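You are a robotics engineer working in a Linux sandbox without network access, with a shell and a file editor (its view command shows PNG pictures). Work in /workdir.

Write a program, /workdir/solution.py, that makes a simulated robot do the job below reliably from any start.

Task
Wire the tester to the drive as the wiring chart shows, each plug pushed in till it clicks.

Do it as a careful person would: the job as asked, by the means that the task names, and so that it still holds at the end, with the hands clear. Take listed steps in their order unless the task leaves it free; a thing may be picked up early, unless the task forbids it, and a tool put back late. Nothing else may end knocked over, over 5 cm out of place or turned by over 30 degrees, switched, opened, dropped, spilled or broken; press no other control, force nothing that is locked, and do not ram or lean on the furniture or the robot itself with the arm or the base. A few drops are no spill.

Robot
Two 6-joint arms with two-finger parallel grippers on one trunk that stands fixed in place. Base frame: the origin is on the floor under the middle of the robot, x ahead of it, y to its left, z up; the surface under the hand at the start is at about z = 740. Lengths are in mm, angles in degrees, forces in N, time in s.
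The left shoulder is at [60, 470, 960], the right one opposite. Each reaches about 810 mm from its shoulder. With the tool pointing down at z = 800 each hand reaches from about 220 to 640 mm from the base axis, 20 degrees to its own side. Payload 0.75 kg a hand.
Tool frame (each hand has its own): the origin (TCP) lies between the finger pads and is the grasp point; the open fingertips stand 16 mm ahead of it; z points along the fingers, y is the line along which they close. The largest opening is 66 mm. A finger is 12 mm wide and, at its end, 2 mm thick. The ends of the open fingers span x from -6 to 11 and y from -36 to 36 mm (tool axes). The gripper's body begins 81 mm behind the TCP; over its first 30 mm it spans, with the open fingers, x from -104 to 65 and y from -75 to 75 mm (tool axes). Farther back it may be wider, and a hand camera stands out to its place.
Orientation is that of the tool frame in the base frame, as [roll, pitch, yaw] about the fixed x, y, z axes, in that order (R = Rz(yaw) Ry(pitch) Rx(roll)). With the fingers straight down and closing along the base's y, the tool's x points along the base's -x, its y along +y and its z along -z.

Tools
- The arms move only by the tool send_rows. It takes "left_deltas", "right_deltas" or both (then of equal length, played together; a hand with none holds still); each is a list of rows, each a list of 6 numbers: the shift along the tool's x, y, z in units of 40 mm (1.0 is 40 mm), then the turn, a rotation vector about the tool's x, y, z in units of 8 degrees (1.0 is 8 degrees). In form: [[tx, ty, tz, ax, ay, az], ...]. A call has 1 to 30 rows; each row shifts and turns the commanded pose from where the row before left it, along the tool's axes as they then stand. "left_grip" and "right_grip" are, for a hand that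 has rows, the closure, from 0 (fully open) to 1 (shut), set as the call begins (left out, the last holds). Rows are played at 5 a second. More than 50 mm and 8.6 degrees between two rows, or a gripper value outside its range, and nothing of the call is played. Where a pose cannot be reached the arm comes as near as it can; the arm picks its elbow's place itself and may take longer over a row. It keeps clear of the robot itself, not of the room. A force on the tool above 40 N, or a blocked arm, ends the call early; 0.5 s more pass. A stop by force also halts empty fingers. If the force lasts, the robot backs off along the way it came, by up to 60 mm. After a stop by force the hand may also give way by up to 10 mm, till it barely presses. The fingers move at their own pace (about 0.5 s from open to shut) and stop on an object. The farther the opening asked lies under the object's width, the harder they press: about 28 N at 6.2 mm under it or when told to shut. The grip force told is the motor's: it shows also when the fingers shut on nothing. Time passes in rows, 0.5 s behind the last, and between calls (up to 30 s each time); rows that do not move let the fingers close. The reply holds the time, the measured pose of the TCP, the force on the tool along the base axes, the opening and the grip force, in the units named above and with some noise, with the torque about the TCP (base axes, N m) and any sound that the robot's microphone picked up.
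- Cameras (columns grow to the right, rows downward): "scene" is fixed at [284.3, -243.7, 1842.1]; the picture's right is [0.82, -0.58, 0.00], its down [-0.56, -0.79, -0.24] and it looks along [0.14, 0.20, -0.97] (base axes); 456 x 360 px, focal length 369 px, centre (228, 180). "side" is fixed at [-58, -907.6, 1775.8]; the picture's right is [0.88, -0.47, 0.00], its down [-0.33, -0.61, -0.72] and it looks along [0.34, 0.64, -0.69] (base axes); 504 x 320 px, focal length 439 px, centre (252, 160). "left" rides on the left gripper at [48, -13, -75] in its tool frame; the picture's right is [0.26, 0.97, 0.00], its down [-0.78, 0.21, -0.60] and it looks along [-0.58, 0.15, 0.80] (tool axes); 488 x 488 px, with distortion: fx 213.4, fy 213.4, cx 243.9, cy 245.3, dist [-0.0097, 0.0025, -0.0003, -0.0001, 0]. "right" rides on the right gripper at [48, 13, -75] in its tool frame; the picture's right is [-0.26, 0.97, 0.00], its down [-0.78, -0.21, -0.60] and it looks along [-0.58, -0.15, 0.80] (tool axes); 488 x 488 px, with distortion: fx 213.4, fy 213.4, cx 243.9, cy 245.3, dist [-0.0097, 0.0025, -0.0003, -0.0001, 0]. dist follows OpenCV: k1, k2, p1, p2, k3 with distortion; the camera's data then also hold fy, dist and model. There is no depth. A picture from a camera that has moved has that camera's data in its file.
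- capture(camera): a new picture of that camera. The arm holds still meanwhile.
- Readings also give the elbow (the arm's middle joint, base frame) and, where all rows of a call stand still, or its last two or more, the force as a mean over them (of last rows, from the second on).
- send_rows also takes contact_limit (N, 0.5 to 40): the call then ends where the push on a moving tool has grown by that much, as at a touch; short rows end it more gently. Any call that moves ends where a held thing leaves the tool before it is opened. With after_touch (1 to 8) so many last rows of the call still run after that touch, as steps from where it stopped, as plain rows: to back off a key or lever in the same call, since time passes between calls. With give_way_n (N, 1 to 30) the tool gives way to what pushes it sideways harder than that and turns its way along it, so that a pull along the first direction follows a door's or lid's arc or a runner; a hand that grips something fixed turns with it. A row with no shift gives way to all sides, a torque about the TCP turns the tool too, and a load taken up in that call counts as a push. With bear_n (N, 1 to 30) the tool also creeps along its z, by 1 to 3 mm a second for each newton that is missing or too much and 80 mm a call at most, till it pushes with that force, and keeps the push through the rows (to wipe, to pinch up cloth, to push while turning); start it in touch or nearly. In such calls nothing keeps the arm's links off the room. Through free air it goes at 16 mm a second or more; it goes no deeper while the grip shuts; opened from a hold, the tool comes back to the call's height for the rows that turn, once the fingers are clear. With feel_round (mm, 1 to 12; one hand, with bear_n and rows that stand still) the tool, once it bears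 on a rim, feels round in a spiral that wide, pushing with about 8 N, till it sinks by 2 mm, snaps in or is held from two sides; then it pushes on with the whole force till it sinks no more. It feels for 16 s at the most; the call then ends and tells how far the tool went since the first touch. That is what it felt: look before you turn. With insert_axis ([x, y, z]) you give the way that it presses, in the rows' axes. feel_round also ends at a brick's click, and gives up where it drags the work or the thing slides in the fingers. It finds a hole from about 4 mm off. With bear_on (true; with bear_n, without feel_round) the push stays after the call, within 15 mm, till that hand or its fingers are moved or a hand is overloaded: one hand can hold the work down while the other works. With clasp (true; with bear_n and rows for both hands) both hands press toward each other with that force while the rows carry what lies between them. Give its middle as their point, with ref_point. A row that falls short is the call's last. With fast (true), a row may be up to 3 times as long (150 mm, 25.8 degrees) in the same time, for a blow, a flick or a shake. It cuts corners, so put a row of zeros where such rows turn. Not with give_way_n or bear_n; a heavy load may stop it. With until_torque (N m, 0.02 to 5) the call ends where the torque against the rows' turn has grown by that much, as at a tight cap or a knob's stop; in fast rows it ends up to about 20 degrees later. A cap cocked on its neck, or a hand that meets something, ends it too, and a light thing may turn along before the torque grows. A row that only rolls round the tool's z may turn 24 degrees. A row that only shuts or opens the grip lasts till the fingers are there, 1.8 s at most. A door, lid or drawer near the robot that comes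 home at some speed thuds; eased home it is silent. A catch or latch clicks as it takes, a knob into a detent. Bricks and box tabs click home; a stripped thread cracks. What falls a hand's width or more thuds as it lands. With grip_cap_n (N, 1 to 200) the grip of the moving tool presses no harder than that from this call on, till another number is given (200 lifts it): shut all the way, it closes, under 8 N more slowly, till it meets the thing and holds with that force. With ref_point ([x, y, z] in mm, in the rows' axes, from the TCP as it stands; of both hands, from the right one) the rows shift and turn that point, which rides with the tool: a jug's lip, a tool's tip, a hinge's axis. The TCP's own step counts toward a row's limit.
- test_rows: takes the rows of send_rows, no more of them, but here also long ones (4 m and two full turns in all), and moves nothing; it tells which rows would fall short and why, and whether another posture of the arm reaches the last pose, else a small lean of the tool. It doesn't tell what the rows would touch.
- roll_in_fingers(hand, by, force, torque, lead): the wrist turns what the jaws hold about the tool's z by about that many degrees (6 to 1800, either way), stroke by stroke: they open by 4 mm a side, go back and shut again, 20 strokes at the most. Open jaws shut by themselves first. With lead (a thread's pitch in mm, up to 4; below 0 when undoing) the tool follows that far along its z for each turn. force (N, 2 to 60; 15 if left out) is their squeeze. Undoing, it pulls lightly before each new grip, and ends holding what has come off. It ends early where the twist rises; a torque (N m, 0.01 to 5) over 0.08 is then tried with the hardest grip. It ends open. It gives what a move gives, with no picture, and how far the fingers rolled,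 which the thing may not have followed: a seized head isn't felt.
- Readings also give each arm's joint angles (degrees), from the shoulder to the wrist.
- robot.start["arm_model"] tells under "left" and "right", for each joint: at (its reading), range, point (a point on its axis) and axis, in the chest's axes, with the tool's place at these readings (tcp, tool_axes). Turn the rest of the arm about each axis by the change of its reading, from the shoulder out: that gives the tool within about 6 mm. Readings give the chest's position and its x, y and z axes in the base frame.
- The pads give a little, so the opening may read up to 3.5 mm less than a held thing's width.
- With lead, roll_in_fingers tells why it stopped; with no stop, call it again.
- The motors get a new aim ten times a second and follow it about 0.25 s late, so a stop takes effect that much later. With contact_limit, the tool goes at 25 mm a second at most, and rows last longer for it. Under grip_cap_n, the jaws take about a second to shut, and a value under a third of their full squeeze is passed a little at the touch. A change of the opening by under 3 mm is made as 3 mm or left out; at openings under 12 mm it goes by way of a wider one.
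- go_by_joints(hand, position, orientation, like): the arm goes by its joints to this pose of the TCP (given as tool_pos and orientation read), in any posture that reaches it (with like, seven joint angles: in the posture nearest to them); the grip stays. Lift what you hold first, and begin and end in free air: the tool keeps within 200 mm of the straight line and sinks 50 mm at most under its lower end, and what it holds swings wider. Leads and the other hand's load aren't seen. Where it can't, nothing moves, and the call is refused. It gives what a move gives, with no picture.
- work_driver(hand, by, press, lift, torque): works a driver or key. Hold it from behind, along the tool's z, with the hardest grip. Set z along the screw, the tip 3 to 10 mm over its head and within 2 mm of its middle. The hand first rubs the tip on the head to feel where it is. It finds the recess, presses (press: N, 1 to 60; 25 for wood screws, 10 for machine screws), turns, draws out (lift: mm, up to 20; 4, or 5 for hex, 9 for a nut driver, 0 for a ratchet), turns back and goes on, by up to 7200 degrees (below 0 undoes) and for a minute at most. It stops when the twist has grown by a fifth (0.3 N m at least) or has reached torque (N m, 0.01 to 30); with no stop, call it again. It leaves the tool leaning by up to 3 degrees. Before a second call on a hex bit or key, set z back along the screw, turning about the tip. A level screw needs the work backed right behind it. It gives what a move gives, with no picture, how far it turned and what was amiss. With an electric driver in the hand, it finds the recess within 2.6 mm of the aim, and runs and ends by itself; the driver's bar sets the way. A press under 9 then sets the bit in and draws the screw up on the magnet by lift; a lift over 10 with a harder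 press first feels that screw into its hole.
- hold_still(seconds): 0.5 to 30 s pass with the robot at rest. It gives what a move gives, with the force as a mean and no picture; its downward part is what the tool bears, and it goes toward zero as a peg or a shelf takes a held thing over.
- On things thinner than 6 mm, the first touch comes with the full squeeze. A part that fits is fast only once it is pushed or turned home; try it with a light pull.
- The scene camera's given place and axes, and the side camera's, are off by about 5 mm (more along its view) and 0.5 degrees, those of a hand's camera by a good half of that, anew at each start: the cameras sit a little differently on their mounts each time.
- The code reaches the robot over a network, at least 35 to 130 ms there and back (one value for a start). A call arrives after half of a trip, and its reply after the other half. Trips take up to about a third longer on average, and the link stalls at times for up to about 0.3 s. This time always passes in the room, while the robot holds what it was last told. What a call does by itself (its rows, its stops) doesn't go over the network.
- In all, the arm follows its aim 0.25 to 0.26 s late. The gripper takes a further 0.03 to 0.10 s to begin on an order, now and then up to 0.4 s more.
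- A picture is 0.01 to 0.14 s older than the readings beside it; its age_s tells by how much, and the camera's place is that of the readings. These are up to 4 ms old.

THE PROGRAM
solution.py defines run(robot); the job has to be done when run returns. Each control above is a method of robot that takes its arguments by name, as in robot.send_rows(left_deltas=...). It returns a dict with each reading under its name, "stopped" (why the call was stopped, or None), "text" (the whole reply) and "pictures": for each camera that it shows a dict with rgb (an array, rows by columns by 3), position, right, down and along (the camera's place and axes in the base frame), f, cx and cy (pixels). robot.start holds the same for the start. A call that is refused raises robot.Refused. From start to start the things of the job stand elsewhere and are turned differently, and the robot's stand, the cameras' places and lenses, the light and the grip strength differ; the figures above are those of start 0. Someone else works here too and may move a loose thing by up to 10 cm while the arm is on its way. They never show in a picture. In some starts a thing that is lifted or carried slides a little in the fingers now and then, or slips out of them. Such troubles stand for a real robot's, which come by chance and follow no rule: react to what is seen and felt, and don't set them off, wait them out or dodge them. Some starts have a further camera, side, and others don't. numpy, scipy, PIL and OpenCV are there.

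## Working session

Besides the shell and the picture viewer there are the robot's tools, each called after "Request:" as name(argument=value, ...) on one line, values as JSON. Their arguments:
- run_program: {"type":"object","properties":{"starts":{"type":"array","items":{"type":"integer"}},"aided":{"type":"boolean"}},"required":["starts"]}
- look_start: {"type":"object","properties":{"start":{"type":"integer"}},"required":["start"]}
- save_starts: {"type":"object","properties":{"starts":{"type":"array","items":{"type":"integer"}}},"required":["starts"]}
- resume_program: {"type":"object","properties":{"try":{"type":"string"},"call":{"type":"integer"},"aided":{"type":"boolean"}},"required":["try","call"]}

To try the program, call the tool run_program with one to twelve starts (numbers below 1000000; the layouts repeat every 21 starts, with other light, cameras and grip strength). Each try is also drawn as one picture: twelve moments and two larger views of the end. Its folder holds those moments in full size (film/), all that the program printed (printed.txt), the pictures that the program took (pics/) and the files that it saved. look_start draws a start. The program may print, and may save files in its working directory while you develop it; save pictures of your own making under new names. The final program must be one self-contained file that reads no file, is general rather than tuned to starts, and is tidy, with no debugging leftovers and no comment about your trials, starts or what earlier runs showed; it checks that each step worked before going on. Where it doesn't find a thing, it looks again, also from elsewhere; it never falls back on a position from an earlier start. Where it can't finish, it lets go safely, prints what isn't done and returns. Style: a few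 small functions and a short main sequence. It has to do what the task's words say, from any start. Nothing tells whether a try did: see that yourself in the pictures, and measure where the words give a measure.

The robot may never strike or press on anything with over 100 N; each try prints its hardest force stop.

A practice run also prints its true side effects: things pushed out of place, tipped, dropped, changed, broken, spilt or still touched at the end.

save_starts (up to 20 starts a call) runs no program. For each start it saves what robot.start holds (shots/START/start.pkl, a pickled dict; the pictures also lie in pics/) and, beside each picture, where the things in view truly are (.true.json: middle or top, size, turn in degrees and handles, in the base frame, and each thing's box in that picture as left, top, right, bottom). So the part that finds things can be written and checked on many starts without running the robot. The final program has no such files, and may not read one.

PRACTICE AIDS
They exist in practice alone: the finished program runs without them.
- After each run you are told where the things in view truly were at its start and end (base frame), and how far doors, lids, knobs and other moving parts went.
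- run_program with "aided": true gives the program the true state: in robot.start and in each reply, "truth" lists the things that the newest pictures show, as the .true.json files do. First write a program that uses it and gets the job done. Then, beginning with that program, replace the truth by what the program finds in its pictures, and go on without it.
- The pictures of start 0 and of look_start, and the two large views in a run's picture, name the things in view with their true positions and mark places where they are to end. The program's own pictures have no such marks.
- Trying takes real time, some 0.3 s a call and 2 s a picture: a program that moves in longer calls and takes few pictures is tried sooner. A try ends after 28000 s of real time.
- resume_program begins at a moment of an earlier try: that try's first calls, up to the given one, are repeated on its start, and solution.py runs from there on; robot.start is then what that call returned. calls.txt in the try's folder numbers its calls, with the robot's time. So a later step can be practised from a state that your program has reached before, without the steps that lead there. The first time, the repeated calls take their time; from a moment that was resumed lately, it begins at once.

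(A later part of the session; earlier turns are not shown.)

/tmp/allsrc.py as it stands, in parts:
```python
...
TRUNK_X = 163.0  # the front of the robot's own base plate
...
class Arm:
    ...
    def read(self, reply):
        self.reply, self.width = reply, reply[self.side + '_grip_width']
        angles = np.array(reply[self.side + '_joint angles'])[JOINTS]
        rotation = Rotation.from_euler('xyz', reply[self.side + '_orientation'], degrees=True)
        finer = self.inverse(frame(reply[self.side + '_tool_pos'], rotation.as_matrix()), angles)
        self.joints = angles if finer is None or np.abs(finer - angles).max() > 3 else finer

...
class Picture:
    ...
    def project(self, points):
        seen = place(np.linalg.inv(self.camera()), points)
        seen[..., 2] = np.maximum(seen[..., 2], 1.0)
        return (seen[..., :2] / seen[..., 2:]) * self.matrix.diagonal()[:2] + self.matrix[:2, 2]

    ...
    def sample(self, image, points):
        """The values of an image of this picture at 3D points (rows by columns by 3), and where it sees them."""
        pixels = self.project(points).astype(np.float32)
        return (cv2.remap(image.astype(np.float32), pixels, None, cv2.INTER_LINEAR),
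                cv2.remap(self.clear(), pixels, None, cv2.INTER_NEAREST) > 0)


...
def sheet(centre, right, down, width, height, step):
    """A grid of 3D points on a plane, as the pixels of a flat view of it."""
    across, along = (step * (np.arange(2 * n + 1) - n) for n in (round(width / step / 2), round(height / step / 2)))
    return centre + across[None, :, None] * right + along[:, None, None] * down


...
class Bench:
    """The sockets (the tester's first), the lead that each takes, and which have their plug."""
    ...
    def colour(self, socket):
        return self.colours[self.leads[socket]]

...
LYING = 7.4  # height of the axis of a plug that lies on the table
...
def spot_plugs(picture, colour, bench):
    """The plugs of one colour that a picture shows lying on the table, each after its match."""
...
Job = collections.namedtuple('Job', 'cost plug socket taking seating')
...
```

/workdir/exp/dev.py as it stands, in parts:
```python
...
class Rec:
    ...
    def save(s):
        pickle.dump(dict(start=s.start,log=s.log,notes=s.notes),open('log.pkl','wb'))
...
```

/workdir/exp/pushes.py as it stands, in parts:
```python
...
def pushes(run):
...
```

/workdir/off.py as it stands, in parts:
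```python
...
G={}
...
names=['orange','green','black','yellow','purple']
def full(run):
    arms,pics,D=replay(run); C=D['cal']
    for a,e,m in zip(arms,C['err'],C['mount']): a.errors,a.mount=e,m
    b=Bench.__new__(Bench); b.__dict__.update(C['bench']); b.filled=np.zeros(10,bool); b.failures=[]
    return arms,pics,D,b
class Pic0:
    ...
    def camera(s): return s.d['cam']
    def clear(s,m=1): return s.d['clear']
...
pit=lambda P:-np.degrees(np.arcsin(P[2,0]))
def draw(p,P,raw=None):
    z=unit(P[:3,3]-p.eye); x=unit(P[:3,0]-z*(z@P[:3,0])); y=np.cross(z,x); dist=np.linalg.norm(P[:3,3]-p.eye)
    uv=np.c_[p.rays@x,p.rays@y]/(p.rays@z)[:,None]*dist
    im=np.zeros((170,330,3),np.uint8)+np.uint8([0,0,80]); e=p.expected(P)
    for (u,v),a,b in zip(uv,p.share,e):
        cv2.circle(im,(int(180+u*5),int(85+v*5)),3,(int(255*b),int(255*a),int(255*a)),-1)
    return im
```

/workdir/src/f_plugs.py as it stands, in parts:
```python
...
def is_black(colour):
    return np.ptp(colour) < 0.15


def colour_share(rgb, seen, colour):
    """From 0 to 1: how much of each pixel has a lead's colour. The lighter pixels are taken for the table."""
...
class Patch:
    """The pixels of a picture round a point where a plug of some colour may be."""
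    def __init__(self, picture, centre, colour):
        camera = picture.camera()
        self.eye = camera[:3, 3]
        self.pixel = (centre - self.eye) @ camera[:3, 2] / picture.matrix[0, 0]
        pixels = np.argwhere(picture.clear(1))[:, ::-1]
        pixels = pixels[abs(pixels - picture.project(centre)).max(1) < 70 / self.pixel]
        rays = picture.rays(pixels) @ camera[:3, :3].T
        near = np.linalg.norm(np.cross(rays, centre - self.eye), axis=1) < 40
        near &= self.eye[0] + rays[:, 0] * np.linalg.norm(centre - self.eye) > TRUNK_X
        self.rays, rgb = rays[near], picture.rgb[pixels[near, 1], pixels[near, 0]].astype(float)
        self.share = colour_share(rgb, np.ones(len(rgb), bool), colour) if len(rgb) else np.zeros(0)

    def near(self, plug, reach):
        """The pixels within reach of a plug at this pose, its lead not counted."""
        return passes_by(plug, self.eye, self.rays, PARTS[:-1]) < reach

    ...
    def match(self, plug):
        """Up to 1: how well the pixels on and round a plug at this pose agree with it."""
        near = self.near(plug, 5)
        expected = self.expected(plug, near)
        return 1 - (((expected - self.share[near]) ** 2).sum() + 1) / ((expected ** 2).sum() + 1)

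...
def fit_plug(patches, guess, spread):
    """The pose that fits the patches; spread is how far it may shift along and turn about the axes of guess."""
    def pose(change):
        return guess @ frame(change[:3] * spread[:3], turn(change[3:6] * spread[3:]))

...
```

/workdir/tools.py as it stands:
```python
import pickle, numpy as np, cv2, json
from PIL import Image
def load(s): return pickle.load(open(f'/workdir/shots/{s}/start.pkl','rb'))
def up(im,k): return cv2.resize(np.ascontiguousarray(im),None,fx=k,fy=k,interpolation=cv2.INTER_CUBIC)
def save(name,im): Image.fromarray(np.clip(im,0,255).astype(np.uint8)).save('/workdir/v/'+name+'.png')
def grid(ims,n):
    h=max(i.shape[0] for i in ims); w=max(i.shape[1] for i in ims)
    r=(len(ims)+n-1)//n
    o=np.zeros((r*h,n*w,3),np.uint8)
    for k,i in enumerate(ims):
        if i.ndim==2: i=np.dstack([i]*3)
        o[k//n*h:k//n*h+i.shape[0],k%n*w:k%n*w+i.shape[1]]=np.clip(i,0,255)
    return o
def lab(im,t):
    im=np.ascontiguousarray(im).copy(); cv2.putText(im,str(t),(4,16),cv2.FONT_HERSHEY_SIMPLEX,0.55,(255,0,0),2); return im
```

```bash
cd /workdir && grep -A200 "black s5" runs/021_start19/trace.txt | grep -v "touch\|push\|sight" | cut -c1-150 | head -40; grep -B1 -A14 "black s5" runs/021_start6/trace.txt | grep -v touch | cut -c1-150; grep -A6 "black s5" runs/021_start9/trace.txt | head -8 | cut -c1-150; grep -A5 "yellow s3" runs/021_start1/trace.txt | head -5 | cut -c1-150; grep -A14 "purple s4" runs/021_start16/trace.txt | grep -v touch| cut -c1-150
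```

```text
JOB call 613 black s5 cost 20.0 None None at [580.9 -51.1 750.6] [-3.1 -0. ] loose 2
  lead 0 inf None None
no job [1 1 0 1 1 0 1 1 1 1]
no job [1 1 0 1 1 0 1 1 1 1]
no job [1 1 0 1 1 0 1 1 1 1]
JOB call 668 black s2 cost 1.8 ('left', 13, 0) ('left', 13, 0) at [337.6 132.  750.6] [ 5.8 -0. ] loose 2
  hover [-0.6 -0.5  0. ] h7.4 [ 5.6 -0. ] 0.96 true-est [-3.5  0.2 -3.6] tilt 90
  hover [-1.  -1.1  0. ] h7.4 [ 6.1 -0. ] 0.90 true-est [-3.1  0.8 -3.6] tilt 90
  grip w 13.6 21.9 hold [ 0.2 11.  12.9] y1.0 err [ 0.2 -1.   0.5]
JOB call 708 black s5 cost 20.0 None None at [495.6  56.5 750.6] [171.2  -0. ] loose 1
  lead 0 inf None None
no job [1 1 1 1 1 0 1 1 1 1]
no job [1 1 1 1 1 0 1 1 1 1]
JOB call 751 black s5 cost 20.0 None None at [581.4 -51.2 750.6] [-4.9 -0. ] loose 1
  lead 0 inf None None
JOB call 764 black s5 cost 20.0 None None at [495.   56.7 750.6] [172.1  -0. ] loose 1
  lead 0 inf None None
no job [1 1 1 1 1 0 1 1 1 1]
no job [1 1 1 1 1 0 1 1 1 1]
JOB call 807 black s5 cost 0.0 None None at [581.6 -51.4 750.6] [-4. -0.] loose 1
  lead 0 inf None None
JOB call 820 black s5 cost 0.0 None None at [495.5  56.3 750.6] [172.3  -0. ] loose 1
  lead 0 inf None None
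no job [1 1 1 1 1 0 1 1 1 1]
no job [1 1 1 1 1 0 1 1 1 1]
JOB call 863 black s5 cost 20.0 None None at [583.  -52.4 750.6] [-5.2 -0. ] loose 1
  lead 0 inf None None
JOB call 876 black s5 cost 20.0 None None at [495.5  57.4 750.6] [168.7  -0. ] loose 1
  lead 0 inf None None
no job [1 1 1 1 1 0 1 1 1 1]
   push True 4:2.1 6:3.2 8:5.1 10:5.8 12:6.5 14:6.9 16:10.8 [10.8  0.1  2.2] [-26.2   9.8   0.8]
JOB call 461 black s5 cost 13.9 ('right', 0, -35) None at [ 201.4 -329.   748.6] [-91.7  -0. ] loose 1
  hover [ 1.5 -1.8  0. ] h7.4 [-94.9  -0. ] 0.43 true-est [-5.5 -3.7 -0.6] tilt 90
  hover [-0.8 -3.1  0. ] h7.4 [-99.1  -0. ] 0.32 true-est [-3.  -2.4 -0.6] tilt 90
  grip w 13.7 30.9 hold [ 0.3 14.3 -0.1] y0.1 err [ 0.1 -0.4  0.4]
JOB call 487 black s5 cost 0.8 ('right', 13, 0) ('right', 13, 0) at [ 369.  -186.7  748.6] [-16.1  -0. ] loose 1
  hover [0.2 1.1 0. ] h7.4 [-16.4  -0. ] 0.88 true-est [-2.6 -0.4  0.4] tilt 88
  hover [0.5 1.6 0. ] h7.4 [-15.9  -0. ] 0.91 true-est [-2.9 -1.   0.4] tilt 88
  grip w 13.7 29.6 hold [ 0.  10.3 13.1] y-1.3 err [ 0.4  1.2 -0.2]
  sight hold [-0.7 -0.2 -1.1] y-0.2 0.94 mouth [ 0.   0.1 -0.4] true-est [-3.7 -0.3 -0.5] tilt 88
   push False 4:1.0 6:1.0 8:1.0 [ 1.   0.2 -1.1] [-13.6  -1.9   4.5]
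  sight hold [ 0.1 -0.3 -0.6] y-0.3 0.95 mouth [ 0.   0.2 -0.3] true-est [-3.6 -0.2  0. ] tilt 87
   push False 4:1.0 6:1.0 8:1.0 [ 1.   0.2 -1.9] [-15.7  -2.9   2.6]
  sight hold [ 0.1 -0.3 -0.4] y-0.3 0.94 mouth [ 0.   0.1 -0.3] true-est [-3.5 -0.5 -1.1] tilt 87
   push False 4:0.7 6:0.7 8:0.7 [ 0.7  2.  -1.7] [-15.8  -1.7   4.8]
  sight hold [ 0.6 -0.3 -0.5] y-0.1 0.96 mouth [ 0.   0.1 -0.4] true-est [-2.8 -0.7 -1.1] tilt 89
JOB call 302 black s5 cost 1.0 ('right', 13, 0) ('right', 13, 0) at [ 259.  -216.6  749.2] [-85.5  -0. ] loose 5
  hover [-0.5  1.5  0. ] h7.4 [-85.5  -0. ] 0.77 true-est [ 3.2  0.6 -2.2] tilt 90
  hover [-2.1  0.8  0. ] h7.4 [-85.3  -0. ] 0.91 true-est [ 4.8  1.3 -2.2] tilt 90
  grip w 0.0 25.8 hold [ 2.6 23.5 13. ] y-1.6 err [ 1.5  0.6 13.3]
JOB call 326 black s2 cost 3.6 ('left', 13, 24) ('left', 13, 0) at [210.7 384.7 749.2] [94.9 -0. ] loose 5
  hover [ 2.9 -1.4  0. ] h7.4 [92.4 -0. ] 0.58 true-est [-8.5  7.3 -1.2] tilt 90
  hover [ 0.8 -3.3  0. ] h7.4 [91.8 -0. ] 0.52 true-est [-6.4  9.2 -1.2] tilt 90
--
JOB call 298 yellow s3 cost 1.7 ('right', 20, -12) ('right', 20, 0) at [413.8  41.6 748.2] [92.3 -0. ] loose 5
  hover [-1.3  1.9  0. ] h7.4 [91.1 -0. ] 0.93 true-est [ 0.6  5.9 -0.2] tilt 90
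  hover [-0.2  4.9 -1.5] h5.9 [91.4 -0.4] 0.97 true-est [-0.6  3.   1.3] tilt 90
  grip w 13.9 32.7 hold [ 3.9 16.9 20.7] y3.5 err [2.3 2.3 5.1]
  sight hold [1.6 0.7 1.1] y1.3 0.93 mouth [ 0.   0.7 -0.4] true-est [ 1.4 -1.3 -2.6] tilt 77
JOB call 347 purple s4 cost 1.2 ('left', 20, 0) ('left', 20, -12) at [280.4 231.7 747.9] [92.7 -0. ] loose 2
  hover [-1.  -0.4  0. ] h7.4 [92.8 -0. ] 0.99 true-est [ 5.7 -0.8  0.1] tilt 90
  hover [-1.4 -0.2 -0.7] h6.7 [93.   0.1] 0.98 true-est [ 6.2 -1.   0.8] tilt 90
  grip w 13.4 32.8 hold [-2.  13.6 20. ] y0.2 err [ 0.3 -2.6  1.4]
  sight hold [ 1.1 -0.5 -0.8] y0.9 0.95 mouth [-0.   0.3  0.2] true-est [ 5.5 -4.8  0.2] tilt 90
   push False 4:-0.9 6:-1.0 8:-0.9 [-0.9 -1.6 -1.2] [-8.8 -2.7  3.6]
  sight hold [ 0.1 -0.1 -1. ] y0.9 0.94 mouth [-0.   0.3  0.3] true-est [ 4.5 -4.2 -0.3] tilt 90
   push False 4:-0.8 6:-1.0 8:-0.7 [-0.7 -2.6 -2.2] [-19.6  12.4   3.9]
  sight hold [ 0.1 -0.1 -0.9] y0.9 0.94 mouth [-0.   0.4  0.5] true-est [ 5.1 -4.4 -0.7] tilt 90
   push False 4:-1.2 6:-0.9 8:-0.8 [-0.8 -1.4 -3. ] [-17.5   9.4   4.3]
  sight hold [ 0.1 -0.2 -0.7] y0.9 0.95 mouth [-0.   0.5  0.2] true-est [ 4.9 -4.6 -0.6] tilt 90
```

```bash
cd /workdir && cat > /tmp/a.py <<'E'
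from off import *
A=pickle.load(open('/tmp/pushes.pkl','rb')); np.set_printoptions(precision=1)
for p in A:
    j=Job(*p['job']); a=np.array(p['push'])
    if len(a)==0: continue
    if a[-1,0]>=16 and not p['ok'] or a[-1,0]>=22:
        print(p['run'][4:],j.taking,j.socket,p['ok'],'grip',a[0,9],a[-1,9]); 
        for c,nm in ((1,'x'),(2,'y'),(3,'z'),(8,'Fz')): print('   ',nm,np.array(p['touch'])[3:,c],a[:,c])
ok=[np.array(p['push'])[:5] for p in A if p['ok'] and len(p['push'])>5]
for side in ('left','right'):
    ok=np.array([np.array(p['touch'][2:]+p['push'][:5]) for p in A if p['ok'] and len(p['push'])>5 and p['job'][3][0]==side])
    print(side,len(ok)); print(ok.mean(0).T[[1,2,3,6,7,8]]); print(ok.std(0).T[1:4])
E
./py /tmp/a.py
```

```text
start0 ('left', 13, 0) 0 False grip 13.5 13.5
    x [-1.2  0.9] [ 3.9  5.4  6.   6.2  6.3  6.5  7.5  7.8  9.2 11.  13.2]
    y [0.1 0.2] [ 0.3  0.2 -0.  -0.   0.1  0.1 -0.1  0.1  0.4  0.4 -0.2]
    z [0.9 0.5] [ 0.6  0.3 -0.9 -1.3 -1.5 -2.4 -3.  -3.3 -3.6 -3.5 -3.1]
    Fz [1.6 4.4] [3.8 5.8 5.  6.7 6.7 5.9 6.1 5.5 6.1 4.5 3.3]
start1 ('left', 13, -24) 1 False grip 13.3 13.3
    x [-1.3 -0.8] [-0.6  2.9  4.7  5.9  6.2  6.6  7.   7.2  7.4  7.4]
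    y [ 0.3 -0.3] [-0.8 -0.1 -0.2 -0.2 -0.4 -0.6 -0.8 -0.8 -0.9 -0.3]
    z [-0.8 -1. ] [-1.9 -1.7 -1.6 -2.2 -2.3 -2.8 -3.  -3.2 -3.3 -3. ]
    Fz [2.1 3.9] [4.9 1.6 2.3 3.3 4.1 3.5 4.4 4.4 3.6 3.3]
start9 ('left', 13, 0) 0 True grip 13.6 13.6
    x [-0.1  0.3] [ 2.   4.   5.2  5.7  6.5  6.8  7.1  9.   9.5 12.4]
    y [0.7 0.5] [ 0.2  0.3 -0.2 -0.4 -0.2 -0.6 -0.7 -0.6 -0.7 -0.9]
    z [0.5 0.6] [ 0.8  0.7 -0.1 -0.4 -1.1 -2.  -2.5 -2.4 -2.7 -2.6]
    Fz [2.8 5. ] [3.  2.3 5.  5.7 6.2 6.3 6.5 6.  6.2 6.1]
start9 ('left', 13, 24) 2 True grip 13.3 13.6
    x [-2.3 -0.9] [ 1.2  2.7  3.2  3.5  3.7  4.   4.3  4.5  5.4  8.1 16.9]
    y [-0.9 -1.1] [-1.2 -1.2 -1.1 -1.2 -1.3 -1.6 -1.7 -1.6 -1.4 -1.6 -1.5]
    z [0.1 0.2] [ 0.   0.1 -0.2 -0.3 -0.6 -0.6 -0.8 -1.1 -1.3 -1.5  2.3]
    Fz [2.1 3.5] [2.4 2.4 3.5 3.9 4.  5.  4.5 4.5 4.4 4.1 2.5]
start16 ('left', 13, -24) 1 False grip 13.2 0.0
    x [-1.3 -0. ] [ 3.2  4.4  4.7  4.8  5.8  5.9  6.2  7.6 27.8]
    y [-0.1 -0.3] [-0.1  0.3  0.4  0.4  0.4  0.5  0.7  0.7  5. ]
    z [0.1 0.2] [ 0.3 -0.4 -0.8 -0.8 -1.  -1.1 -1.2 -1.2 10.5]
    Fz [1.8 2.5] [2.6 3.5 3.4 3.7 4.4 3.8 3.1 2.9 2.8]
start16 ('right', 20, -12) 5 False grip 13.7 13.7
    x [-2.3  0.6] [3.5 4.3 4.6 4.9 5.  5.4 5.8]
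    y [0.5 0.3] [0.3 0.5 0.5 0.6 0.6 0.6 0.8]
    z [-0.1 -1.2] [-0.9 -1.6 -2.1 -2.8 -3.2 -3.8 -4.3]
    Fz [2.2 3.6] [3.8 3.8 4.2 4.8 5.  6.2 5.1]
start19 ('left', 13, 12) 2 False grip 13.6 13.9
    x [-2.2  0.1] [1.8 3.9 4.5 5.3 5.7 5.9 7.2 9.4]
    y [ 1.  -0.5] [-0.7 -0.7 -0.8 -1.4 -1.5 -1.7 -1.6 -1.7]
    z [0.  0.4] [ 0.5  0.3  0.5 -1.  -2.1 -2.3 -3.1 -4. ]
    Fz [1.7 2.6] [1.8 2.1 3.  3.4 3.3 3.8 4.  4.6]
start19 ('left', 13, 12) 2 False grip 13.9 13.9
    x [0. 0.] [2.4 3.5 4.6 4.8 5.1 5.3 5.3]
    y [-0.6 -0.6] [-0.5 -0.7 -0.8 -1.  -1.2 -1.4 -1.6]
    z [0.3 0.1] [-0.6 -1.6 -2.3 -2.9 -3.2 -3.5 -3.8]
    Fz [2.4 3.4] [3.6 3.8 5.  4.5 4.4 4.7 4.2]
start19 ('left', 13, 12) 2 False grip 13.6 13.6
    x [-0.5  0.2] [1.6 3.  4.2 4.9 5.1 5.3 5.6 5.9 6.4 6.9 8.3]
    y [-0.8 -1.8] [-2.4 -2.4 -2.8 -2.7 -2.8 -2.9 -3.3 -3.5 -3.6 -3.7 -3.9]
    z [-0.2 -0.6] [-1.2 -1.2 -0.9 -1.  -1.1 -1.1 -1.1 -1.  -1.2 -1.3 -1.2]
    Fz [1.6 1.5] [1.3 2.7 2.3 2.6 2.2 2.2 1.5 1.9 1.9 1.9 1.7]
left 25
[[ -4.   -1.3   0.3   2.3   3.9   5.    5.7   6.3]
 [ -0.2  -0.5  -0.2  -0.1  -0.1  -0.2  -0.2  -0.2]
 [ -0.1  -0.1  -0.2  -0.2  -0.2  -0.3  -0.3  -0.4]
 [ -8.6  -8.1  -9.7  -8.8 -14.4 -18.2 -20.1 -21.6]
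 [  8.4   7.5   8.7   3.7   7.6   9.    8.6   8.2]
 [  1.8   2.    2.6   1.8   1.9   2.3   2.9   3.1]]
[[0.9 0.7 0.6 0.6 0.7 0.6 0.7 0.8]
 [0.8 0.9 0.5 0.5 0.6 0.7 0.7 0.8]
 [0.5 0.6 0.5 0.4 0.5 0.5 0.6 0.6]]
right 27
[[ -4.2  -1.    0.8   2.6   4.    5.3   6.1   6.7]
 [  0.4  -0.1   0.2   0.1   0.1   0.1   0.1   0.1]
 [ -0.    0.1  -0.2  -0.1  -0.2  -0.2  -0.3  -0.3]
 [ -7.6  -7.7  -8.9  -9.1 -13.8 -16.1 -18.7 -21.6]
 [ -4.8  -4.8  -5.1  -2.7  -4.7  -4.4  -4.9  -5.4]
 [  1.9   2.    2.7   2.    1.9   1.9   2.6   2.6]]
[[0.7 0.6 0.5 0.8 0.8 0.7 0.6 0.6]
 [0.7 0.8 0.5 0.4 0.4 0.5 0.6 0.6]
 [0.5 0.5 0.5 0.4 0.5 0.4 0.5 0.5]]
```

```bash
cd /workdir && cat > /tmp/a.py <<'E'
from off import *
ims=[]
for run,pos in (('021_start19',(181,-290)),('021_start16',(181,-239)),('021_start6',(202,-341))):
    arms,pics,D,b=full(run); c=np.array([*pos,b.table+LYING]); n=0
    for p in pics:
        if p.call<D['cal']['calls'] or p.arm.side!='right': continue
        e=p.camera()[:3,3]; px=p.project(c)
        if e[2]>1000 and 20<px.min() and px.max()<468 and abs(e[1]-c[1])<150:
            pts=sheet(c,np.array([0,1,0]),np.array([1,0,0]),160,110,0.5); flat,seen=p.sample(p.rgb,pts)
            sp=[(round(m,2),pl[:2,3].round()) for m,pl in spot_plugs(p,b.colours[2],b) if np.linalg.norm(pl[:3,3]-c)<40]
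            print(run,e.round(),px.round(),sp); ims.append(lab((flat/255)**.7*255,run[-2:])); n+=1
            if n==4: break
save('a',grid(ims,4))
E
rm -f v/a.png; ./py /tmp/a.py
```

```text
021_start19 [ 345. -192. 1065.] [162.  65.] []
021_start19 [ 305. -142. 1074.] [143. 114.] [(np.float64(-0.03), array([ 181., -283.]))]
021_start19 [ 329. -238. 1094.] [205.  80.] [(np.float64(0.0), array([ 182., -283.]))]
021_start19 [ 285. -181. 1064.] [170. 121.] [(np.float64(-0.02), array([ 181., -282.]))]
021_start16 [ 340. -194. 1064.] [205.  58.] [(np.float64(-0.06), array([ 177., -229.]))]
021_start16 [ 304. -143. 1074.] [179. 105.] [(np.float64(-0.02), array([ 177., -232.]))]
021_start16 [ 327. -239. 1095.] [246.  70.] [(np.float64(-0.04), array([ 177., -230.]))]
021_start16 [ 284. -183. 1065.] [210. 112.] [(np.float64(0.17), array([ 172., -216.])), (np.float64(-0.06), array([ 177., -228.]))]
021_start6 [ 343. -192. 1067.] [135.  97.] [(np.float64(0.85), array([ 207., -332.]))]
021_start6 [ 306. -464. 1077.] [341.  70.] [(np.float64(0.9), array([ 207., -332.]))]
021_start6 [ 328. -235. 1097.] [178. 109.] [(np.float64(0.91), array([ 207., -333.]))]
021_start6 [ 343. -194. 1064.] [135.  96.] [(np.float64(0.87), array([ 208., -332.]))]
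```

View /workdir/v/a.png

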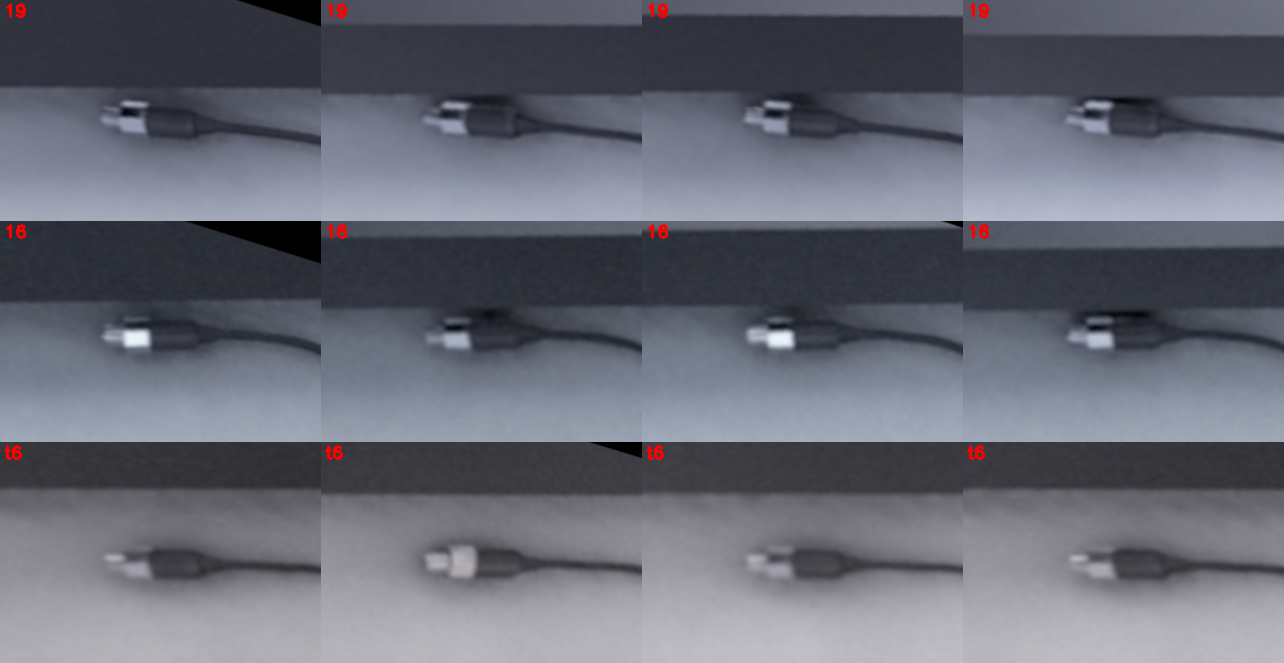

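```bash
cd /workdir && cat > exp/mkset.py <<'E'
from off import *
# data set of pictures with truth: overviews, hovers and sights
out=dict(over=[],hover=[],sight=[])
def pd(p): return dict(rgb=p.rgb,cam=p.camera(),K=p.matrix,clear=p.clear(1),tool=p.arm.pose(p.joints),truth=p.truth,side=p.arm.side)
for run in sys.argv[1:]:
    arms,pics,D,b=full(run); bycall={p.call+1:p for p in pics}; B=dict(b.__dict__); nj=0
    for n in D['notes']:
        if n[1]=='job':
            job=Job(*n[2]); cur=[]; first=True; nj+=1
            if nj in(1,2,3,8): out['over'].append(dict(run=run,bench={**B,'filled':n[3]},pics=[pd(p) for p in pics if n[0]-14<=p.call<n[0]]))
        if n[1]=='hover':
            cur.append(pd(bycall[n[0]]))
            if len(cur)==2: out['hover'].append(dict(run=run,pics=cur,plug=n[2],start=job.plug,lead=b.leads[job.socket],colour=b.colour(job.socket),table=b.table,job=tuple(job)))
        if n[1]=='sight':
            out['sight'].append(dict(run=run,pic=pd(bycall[n[0]]),hold=n[2],seen=n[3],first=first,lead=b.leads[job.socket],colour=b.colour(job.socket),job=tuple(job))); first=False
pickle.dump(out,open('set21.pkl','wb')); print({k:len(v) for k,v in out.items()})
E
./py exp/mkset.py 021_start{0,1,6,9,16,19}
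python3 - <<'E'
s=open('/workdir/src/f_plugs.py').read()
a=s.index("        pixels = np.argwhere(picture.clear(1))"); b=s.index("    def near(self")
s=s[:a]+'''        column, row = picture.project(centre).astype(int)
        window = tuple(slice(*np.clip([k - 70 // self.pixel, k + 70 // self.pixel], 0, None).astype(int)) for k in (row, column))
        pixels = np.moveaxis(np.indices(picture.grey.shape)[::-1], 0, -1)[window]
        rays = (picture.rays(pixels.reshape(-1, 2)) @ camera[:3, :3].T).reshape(*pixels.shape[:2], 3)
        reached = self.eye + rays * np.linalg.norm(centre - self.eye)
        seen = (picture.clear(1)[window] > 0) & (np.linalg.norm(reached - centre, axis=2) < 40) & (reached[..., 0] > TRUNK_X)
        self.rays = rays[seen]
        self.share = colour_share(picture.rgb[window].astype(float), seen, colour)[seen] if seen.any() else np.zeros(0)

'''+s[b:]
open('/workdir/src/f_plugs.py','w').write(s)
E
cat >> off.py <<'E'
def sample0(self,image,points):
    pixels=self.project(points).astype(np.float32)
    return cv2.remap(image.astype(np.float32),pixels,None,cv2.INTER_LINEAR),cv2.remap(cv2.erode(self.d['clear'],np.ones((3,3)),borderValue=0),pixels,None,cv2.INTER_NEAREST)>0
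Pic0.sample=sample0
def mkbench(d):
    b=Bench.__new__(Bench); b.__dict__.update(d); b.failures=[]; return b
def tr(truth,lead,near):
    T=[t for t in truth or [] if t['name']==names[lead]+' plug']
    return min(T,key=lambda t:np.linalg.norm(np.array(t['centre'])-near)) if T else None
E
cat > /tmp/v.py <<'E'
from off import *
old=G['colour_share']
def variant(win=5,w0=0.15,w1=0.3,b0=0.75,b1=0.5,sm=0.0):
    def f(rgb,seen,colour):
        if not is_black(colour): return old(rgb,seen,colour)
        light=rgb[seen][np.argsort(rgb[seen].min(1))]
        shade=rgb/np.median(light[len(light)//2:],axis=0)
        tint=np.linalg.norm(shade-shade.mean(-1,keepdims=True),axis=-1)
        dark=-np.log(shade.max(-1)+0.08)
        if sm: dark=ndimage.gaussian_filter(dark,sm)
        lo,hi=ndimage.minimum_filter(dark,win),ndimage.maximum_filter(dark,win)
        edge=np.clip((dark-lo)/(hi-lo+1e-6)*1.4-0.2,0,1)
        base=np.clip((dark-b0)/b1+0.5,0,1)
        w=np.clip((hi-lo-w0)/w1,0,1)*np.clip((hi-0.4)/0.3,0,1)
        return (w*edge+(1-w)*base)*np.clip(3-tint/0.05,0,1)
    return f
E
cat > /tmp/a.py <<'E'
exec(open('/tmp/v.py').read())
S=pickle.load(open('set21.pkl','rb'))
H=[h for h in S['hover'] if h['lead']==2]
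ims=[]
V=[old,variant(),variant(7,0.3,0.3,sm=0.6)]
for h in H:
    o=f"{h['run'][4:]:8s} {tr(h['pics'][1]['truth'],2,h['plug'][:3,3])['tilt']}"
    for v in V:
        G['colour_share']=v
        ps=[Patch(Pic0(d),h['plug'][:3,3],h['colour']) for d in h['pics']]
        P=fit_plug(ps[:1],h['start'],[5,5,0,0,0,8]); P=fit_plug(ps,P,[3,3,1,0,2,5])
        o+=f" | h {P[2,3]-h['table']:5.1f} p {pit(P):5.1f} m {ps[0].match(P):.2f} {ps[1].match(P):.2f}"
        if v is V[2]: ims+=[draw(p,P) for p in ps]
    print(o)
save('a',grid(ims[:24],4))
E
rm -f v/a.png; ./py /tmp/a.py
```

```text
{'over': 24, 'hover': 64, 'sight': 92}
start0   90 | h   5.0 p  -2.5 m 0.61 0.75 | h   5.7 p  -1.4 m 0.74 0.84 | h   4.7 p  -1.4 m 0.74 0.83
start0   90 | h   5.8 p  -1.4 m 0.71 0.77 | h   4.8 p  -1.8 m 0.77 0.62 | h   4.3 p  -3.0 m 0.79 0.66
start1   90 | h   5.3 p  -1.9 m 0.74 0.86 | h   7.4 p  -2.2 m 0.76 0.86 | h   7.1 p  -1.9 m 0.81 0.90
start1   90 | h   5.4 p  -2.8 m 0.85 0.95 | h   7.0 p  -2.0 m 0.70 0.77 | h   6.9 p  -2.4 m 0.74 0.78
start6   90 | h   8.6 p  -0.2 m 0.33 0.47 | h   7.3 p  -2.2 m 0.69 0.60 | h   6.6 p  -2.7 m 0.76 0.63
start6   90 | h   9.9 p  -1.9 m 0.37 0.41 | h   6.8 p  -1.2 m 0.81 0.77 | h   6.8 p  -1.7 m 0.84 0.81
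start6   88 | h   6.2 p   1.1 m 0.87 0.92 | h   7.6 p   1.1 m 0.76 0.76 | h   7.6 p   1.1 m 0.78 0.78
start9   90 | h   4.4 p  -3.9 m 0.74 0.91 | h   6.9 p  -2.4 m 0.75 0.89 | h   6.7 p  -2.3 m 0.82 0.93
start9   90 | h   6.9 p  -0.5 m 0.46 0.54 | h   5.0 p  -1.4 m 0.81 0.63 | h   4.4 p  -1.6 m 0.83 0.64
start9   90 | h   5.8 p  -1.8 m 0.72 0.85 | h   7.7 p  -1.4 m 0.74 0.88 | h   7.4 p  -1.0 m 0.81 0.91
start16  90 | h   1.6 p  -3.8 m 0.66 0.82 | h   5.9 p  -2.4 m 0.78 0.81 | h   5.8 p  -2.4 m 0.83 0.84
start16  90 | h   5.6 p   1.5 m 0.64 0.70 | h   7.3 p   0.4 m 0.78 0.84 | h   6.9 p   0.5 m 0.81 0.88
start19  90 | h   4.3 p  -1.8 m 0.77 0.85 | h   6.0 p  -2.2 m 0.70 0.75 | h   5.5 p  -2.6 m 0.76 0.79
start19  90 | h   5.3 p  -1.4 m 0.95 0.92 | h   5.9 p  -1.5 m 0.72 0.69 | h   5.9 p  -1.7 m 0.77 0.72
```

```bash
cd /workdir && ls && wc -l src/*.py && cat src/a_core.py src/b_calib.py
```

```text
__pycache__
build
cache1.pkl
cal1.pkl
charts.pkl
exp
hov.pkl
off.py
pics
py
runs
scene.pkl
set21.pkl
sets.pkl
shots
solution.py
src
start0
tools.py
v
  221 src/a_core.py
   62 src/b_calib.py
  102 src/c_sockets.py
   79 src/d_chart.py
   94 src/e_survey.py
  141 src/f_plugs.py
  119 src/g_plan.py
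  185 src/h_work.py
 1003 total
"""Wire the tester to the drive as the wiring chart shows.

Poses are 4 x 4 matrices in the base frame; lengths are in mm, angles in degrees.
"""
import collections
import functools
import itertools

import cv2
import numpy as np
from scipy import ndimage
from scipy.optimize import least_squares, linear_sum_assignment
from scipy.spatial.transform import Rotation

UP = np.array([0.0, 0.0, 1.0])
TRUNK_X = 163.0  # the front of the robot's own base plate
JOINTS = [0, 1, 3, 4, 5, 6]
FRICTION = np.array([0.27, 0.62, 0.45, 0.11, 0.13, 0.28])  # how far each joint trails its command
STIFFNESS = np.array([1.33, 4.5, 4.1, 1.0, 1.45, 0.5])     # N m for each degree that a joint lags
# A finger in the tool frame, level by level: z, front x, back x, inner y and outer y, both from the pad.
FINGER = np.array([(-75, -36, 22, 5, 32), (-62, -30, 22, 4.5, 28), (-30, -19, 21, 2.6, 19), (16, -2, 9, 0, 2)])


# ---------------------------------------------------------------- geometry

def unit(v):
    return np.asarray(v, float) / np.linalg.norm(v, axis=-1, keepdims=True)


def frame(position=(0, 0, 0), rotation=np.eye(3)):
    pose = np.eye(4)
    pose[:3, :3], pose[:3, 3] = rotation, position
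    return pose


def turn(rotvec):
    return cv2.Rodrigues(np.radians(np.asarray(rotvec, float)))[0]


def rotvec(rotation):
    return Rotation.from_matrix(rotation).as_rotvec(degrees=True)


def place(pose, points):
    return np.asarray(points, float) @ pose[:3, :3].T + pose[:3, 3]


def hand_pose(position, yaw=0.0, tilt=0.0, roll=0.0):
    """Fingers down and leaning forward by tilt, the camera looking toward yaw."""
    lean = Rotation.from_euler('ZXY', [yaw, roll, -tilt], degrees=True).as_matrix()
    return frame(position, lean @ np.diag([-1.0, 1.0, -1.0]))


def raised(pose, height):
    return frame(height * UP) @ pose


def line(start, end, step=30.0, step_turn=6.5):
    """Poses along the straight way from start to end, without the first."""
    shift, spin = end[:3, 3] - start[:3, 3], rotvec(end[:3, :3] @ start[:3, :3].T)
    count = int(max(np.linalg.norm(shift) / step, np.linalg.norm(spin) / step_turn)) + 1
    return [frame(start[:3, 3] + shift * k / count, turn(spin * k / count) @ start[:3, :3])
            for k in range(1, count + 1)]


# ---------------------------------------------------------------- arms

class Arm:
    """One arm, steered by its true pose: the readings corrected by `errors`."""

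    def __init__(self, robot, side):
        self.robot, self.side, self.sign = robot, side, 1 if side == 'left' else -1
        model, chest = robot.start['arm_model'][side], robot.start['chest position']
        self.zero = np.array(model['at'])[JOINTS]
        self.limits = np.array(model['range'])[JOINTS]
        self.pivots = np.array(model['point'])[JOINTS] + chest
        self.axes = unit(np.array(model['axis'])[JOINTS])
        self.tool = frame(np.add(model['tcp'], chest), turn(rotvec(np.transpose(model['tool_axes']))))
        self.errors = np.zeros(15)  # joint zeros, camera shift, camera turn, shift of the arm
        self.trail = np.zeros(6)    # -1 to 1: on which side of its friction each joint rests
        self.read(robot.start)
        camera = robot.start['pictures'][side]
        given = frame(camera['position'], np.transpose([camera[k] for k in ('right', 'down', 'along')]))
        self.mount = np.linalg.inv(self.forward(self.joints)[0]) @ given
        self.mount[:3, :3] = turn(rotvec(self.mount[:3, :3]))

    def forward(self, joints):
        """The tool's pose at these joint angles, and its Jacobian."""
        pose, axes, pivots = np.eye(4), [], []
        for axis, pivot, angle in zip(self.axes, self.pivots, joints - self.zero):
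            axes.append(pose[:3, :3] @ axis)
            pivots.append(place(pose, pivot))
            spin = turn(axis * angle)
            pose = pose @ frame(pivot - spin @ pivot, spin)
        pose = pose @ self.tool
        return pose, np.vstack([np.radians(np.cross(axes, pose[:3, 3] - pivots)).T, np.transpose(axes)])

    def inverse(self, goal, joints):
        """The joint angles near the given ones that reach goal, or None."""
        for _ in range(40):
            pose, jacobian = self.forward(joints)
            miss = np.r_[goal[:3, 3] - pose[:3, 3], rotvec(goal[:3, :3] @ pose[:3, :3].T)]
            if np.abs(miss).max() < 0.005:
                return joints
            step = np.linalg.lstsq(jacobian, miss, rcond=None)[0]
            joints = joints + step * min(1.0, 20 / np.abs(step).max())
        return None

    def read(self, reply):
        self.reply, self.width = reply, reply[self.side + '_grip_width']
        angles = np.array(reply[self.side + '_joint angles'])[JOINTS]
        rotation = Rotation.from_euler('xyz', reply[self.side + '_orientation'], degrees=True)
        finer = self.inverse(frame(reply[self.side + '_tool_pos'], rotation.as_matrix()), angles)
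        self.joints = angles if finer is None or np.abs(finer - angles).max() > 3 else finer

    def pose(self, joints=None):
        joints = self.joints if joints is None else joints
        return frame(self.errors[12:]) @ self.forward(joints + self.errors[:6])[0]

    def lens(self):
        """The camera's pose in the tool frame."""
        return self.mount @ frame(self.errors[6:9], turn(self.errors[9:12]))

    def joints_for(self, pose, near):
        joints = self.inverse(frame(-self.errors[12:]) @ pose, near + self.errors[:6])
        return None if joints is None else joints - self.errors[:6]

    def strain(self, point, force):
        """By how much the command has to lead each joint for the tool to push with this force at a point."""
        pose, jacobian = self.forward(self.joints + self.errors[:6])
        moment = np.degrees(jacobian[:3].T @ force) + jacobian[3:].T @ np.cross(point - pose[:3, 3], force)
        return moment / 1000 / STIFFNESS

    def plan(self, goals, step=30.0):
        """Joint angles along straight lines through the goals, or None where they leave the reach."""
        path, start = [self.joints], self.pose()
        for goal in goals:
            for pose in line(start, goal, step):
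                joints = self.joints_for(pose, path[-1])
                if joints is None or np.abs(joints - np.clip(joints, *self.limits.T)).max() > 0:
                    return None
                path.append(joints)
            start = goal
        return path

    def send(self, commands, rest, grip=None):
        """Play commanded joint angles, of which the first is the one that holds now."""
        rows, last = [], self.forward(commands[0])[0]
        for command in commands[1:]:
            for pose in line(last, self.forward(command)[0], 45, 8):
                change, last = np.linalg.inv(last) @ pose, pose
                rows.append(np.r_[change[:3, 3] / 40, rotvec(change[:3, :3]) / 8].tolist())
        rows += [[0.0] * 6] * rest
        closure = {} if grip is None else {self.side + '_grip': float(1 - grip / 66)}
        for first in range(0, len(rows), 30):
            self.read(self.robot.send_rows(**{self.side + '_deltas': rows[first:first + 30]}, **closure))
            if self.reply['stopped']:
                self.trail = np.zeros(6)
                return False
        return True

    def play(self, path, rest=1, grip=None):
        """Send the joints along a path, each led by as much as its friction holds it back."""
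        commands = [path[0] + self.trail * FRICTION]
        for before, joints in zip(path, path[1:]):
            lead = np.clip((joints - before) / 0.06, -1, 1)
            self.trail = self.trail + (np.sign(lead) - self.trail) * lead ** 2
            commands.append(joints + self.trail * FRICTION)
        return self.send(commands, rest, grip)

    def grip(self, opening):
        return self.send([self.joints + self.trail * FRICTION], 4, opening)

    def move(self, *goals, step=30.0, **options):
        path = self.plan(goals, step)
        return path is not None and self.play(path, **options)

    def look(self):
        return Picture(self, self.robot.capture(camera=self.side)['pictures'][self.side])


class Picture:
    """An undistorted picture from a hand's camera."""

    def __init__(self, arm, data):
        self.arm, self.joints, self.width = arm, arm.joints, arm.width
        self.matrix = np.array([[data['f'], 0, data['cx']],
                                [0, data.get('fy', data['f']), data['cy']], [0, 0, 1.0]])
        size = data['rgb'].shape[1::-1]
        maps = cv2.initUndistortRectifyMap(self.matrix, np.array(data.get('dist', np.zeros(5)), float),
                                           None, self.matrix, size, cv2.CV_32FC1)
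        self.rgb = cv2.remap(data['rgb'], *maps, cv2.INTER_CUBIC, borderMode=cv2.BORDER_REPLICATE)
        self.grey = cv2.cvtColor(self.rgb, cv2.COLOR_RGB2GRAY)
        self.features = None

    def camera(self):
        return self.arm.pose(self.joints) @ self.arm.lens()

    def project(self, points):
        seen = place(np.linalg.inv(self.camera()), points)
        seen[..., 2] = np.maximum(seen[..., 2], 1.0)
        return (seen[..., :2] / seen[..., 2:]) * self.matrix.diagonal()[:2] + self.matrix[:2, 2]

    def rays(self, pixels):
        """Directions of these pixels in the camera's own axes."""
        return unit(np.c_[pixels, np.ones(len(pixels))] @ np.linalg.inv(self.matrix).T)

    def clear(self, margin=2):
        """The pixels that the fingers leave free."""
        clear = np.ones(self.grey.shape, np.uint8)
        for side in (-1, 1):
            corners = [(x, side * (y + self.width / 2 + 0.5), z) for z, *rest in FINGER for x in rest[:2] for y in rest[2:]]
            pixels = self.project(place(self.arm.pose(self.joints), corners))
            cv2.fillConvexPoly(clear, cv2.convexHull(np.int32(pixels.round())), 0)
        return cv2.erode(clear, np.ones((2 * margin + 1, 2 * margin + 1)), borderValue=0)

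    def sample(self, image, points):
        """The values of an image of this picture at 3D points (rows by columns by 3), and where it sees them."""
        pixels = self.project(points).astype(np.float32)
        return (cv2.remap(image.astype(np.float32), pixels, None, cv2.INTER_LINEAR),
                cv2.remap(self.clear(), pixels, None, cv2.INTER_NEAREST) > 0)


# ---------------------------------------------------------------- calibration

ERROR_SPREAD = np.array([2, 1, 1, 4, 2, 4] + [2.0] * 3 + [0.35] * 3 + [0.8] * 3)


def matched_rays(first, second):
    """Rays, in each camera's axes, to features that both pictures show."""
    for picture in (first, second):
        if picture.features is None:
            finder = cv2.SIFT_create(1200, contrastThreshold=0.015, enable_precise_upscale=True)
            spots, looks = finder.detectAndCompute(cv2.normalize(picture.grey, None, 0, 255, cv2.NORM_MINMAX),
                                                   picture.clear(7))
            picture.features = np.array([spot.pt for spot in spots]), looks
    if min(len(first.features[0]), len(second.features[0])) < 15:
        return None
    pairs = cv2.BFMatcher().knnMatch(first.features[1], second.features[1], k=2)
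    pairs = np.array([(a.queryIdx, a.trainIdx) for a, b in pairs if a.distance < 0.68 * b.distance])
    if len(pairs) < 15:
        return None
    here, there = first.rays(first.features[0][pairs[:, 0]]), second.rays(second.features[0][pairs[:, 1]])
    agree = cv2.findEssentialMat(here[:, :2] / here[:, 2:], there[:, :2] / there[:, 2:], np.eye(3),
                                 cv2.RANSAC, 0.999, 0.004)[1]
    if agree is None or agree.sum() < 12:
        return None
    return here[agree.ravel() > 0], there[agree.ravel() > 0]


def calibrate(arms, pictures):
    """Set the arms' errors so that the rays to the same feature meet. Returns the points where they do."""
    found = [(i, k, matched_rays(pictures[i], pictures[k]))
             for i, k in itertools.combinations(range(len(pictures)), 2)]
    found = [(i, k, *rays) for i, k, rays in found if rays is not None]
    one, other = (np.concatenate([np.full(len(pair[2]), pair[n]) for pair in found]) for n in (0, 1))
    here, there = (np.concatenate([pair[n] for pair in found]) for n in (2, 3))
    weight = np.concatenate([np.full(len(pair[2]), (1 + len(pair[2]) / 15) ** -0.5) for pair in found])

    def sights(errors):
        for arm, own in zip(arms, errors.reshape(2, -1)):
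            arm.errors = own * ERROR_SPREAD
        cameras = np.array([picture.camera() for picture in pictures])
        return (cameras[one, :3, 3], cameras[other, :3, 3] - cameras[one, :3, 3],
                np.einsum('nij,nj->ni', cameras[one, :3, :3], here),
                np.einsum('nij,nj->ni', cameras[other, :3, :3], there))

    def misses(errors):
        _, base, a, b = sights(errors)
        across_a, across_b = np.cross(base, a), np.cross(base, b)
        size = np.sqrt((across_a ** 2 + across_b ** 2).sum(1) + 25)
        return pictures[0].matrix[0, 0] * (across_a * b).sum(1) / size

    errors = np.concatenate([arm.errors / ERROR_SPREAD for arm in arms])
    for tolerance in (30, 10, 4, 2, 1, 0.6, 0.4, 0.4, 0.4):
        miss = misses(errors)
        trust = weight / np.hypot(miss, tolerance) * 1.5
        slopes = np.transpose([(misses(errors + step) - miss) * trust / 1e-3 for step in 1e-3 * np.eye(30)])
        errors = errors - np.linalg.solve(slopes.T @ slopes + np.eye(30), slopes.T @ (miss * trust) + errors)
    eye, base, a, b = sights(errors)
    normal = np.cross(a, b)
    points = eye + a * ((np.cross(base, b) * normal).sum(1) / (normal ** 2).sum(1))[:, None]
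    return points[(np.abs(misses(errors)) < 0.7) & (np.linalg.norm(normal, axis=1) > 0.15)]
```

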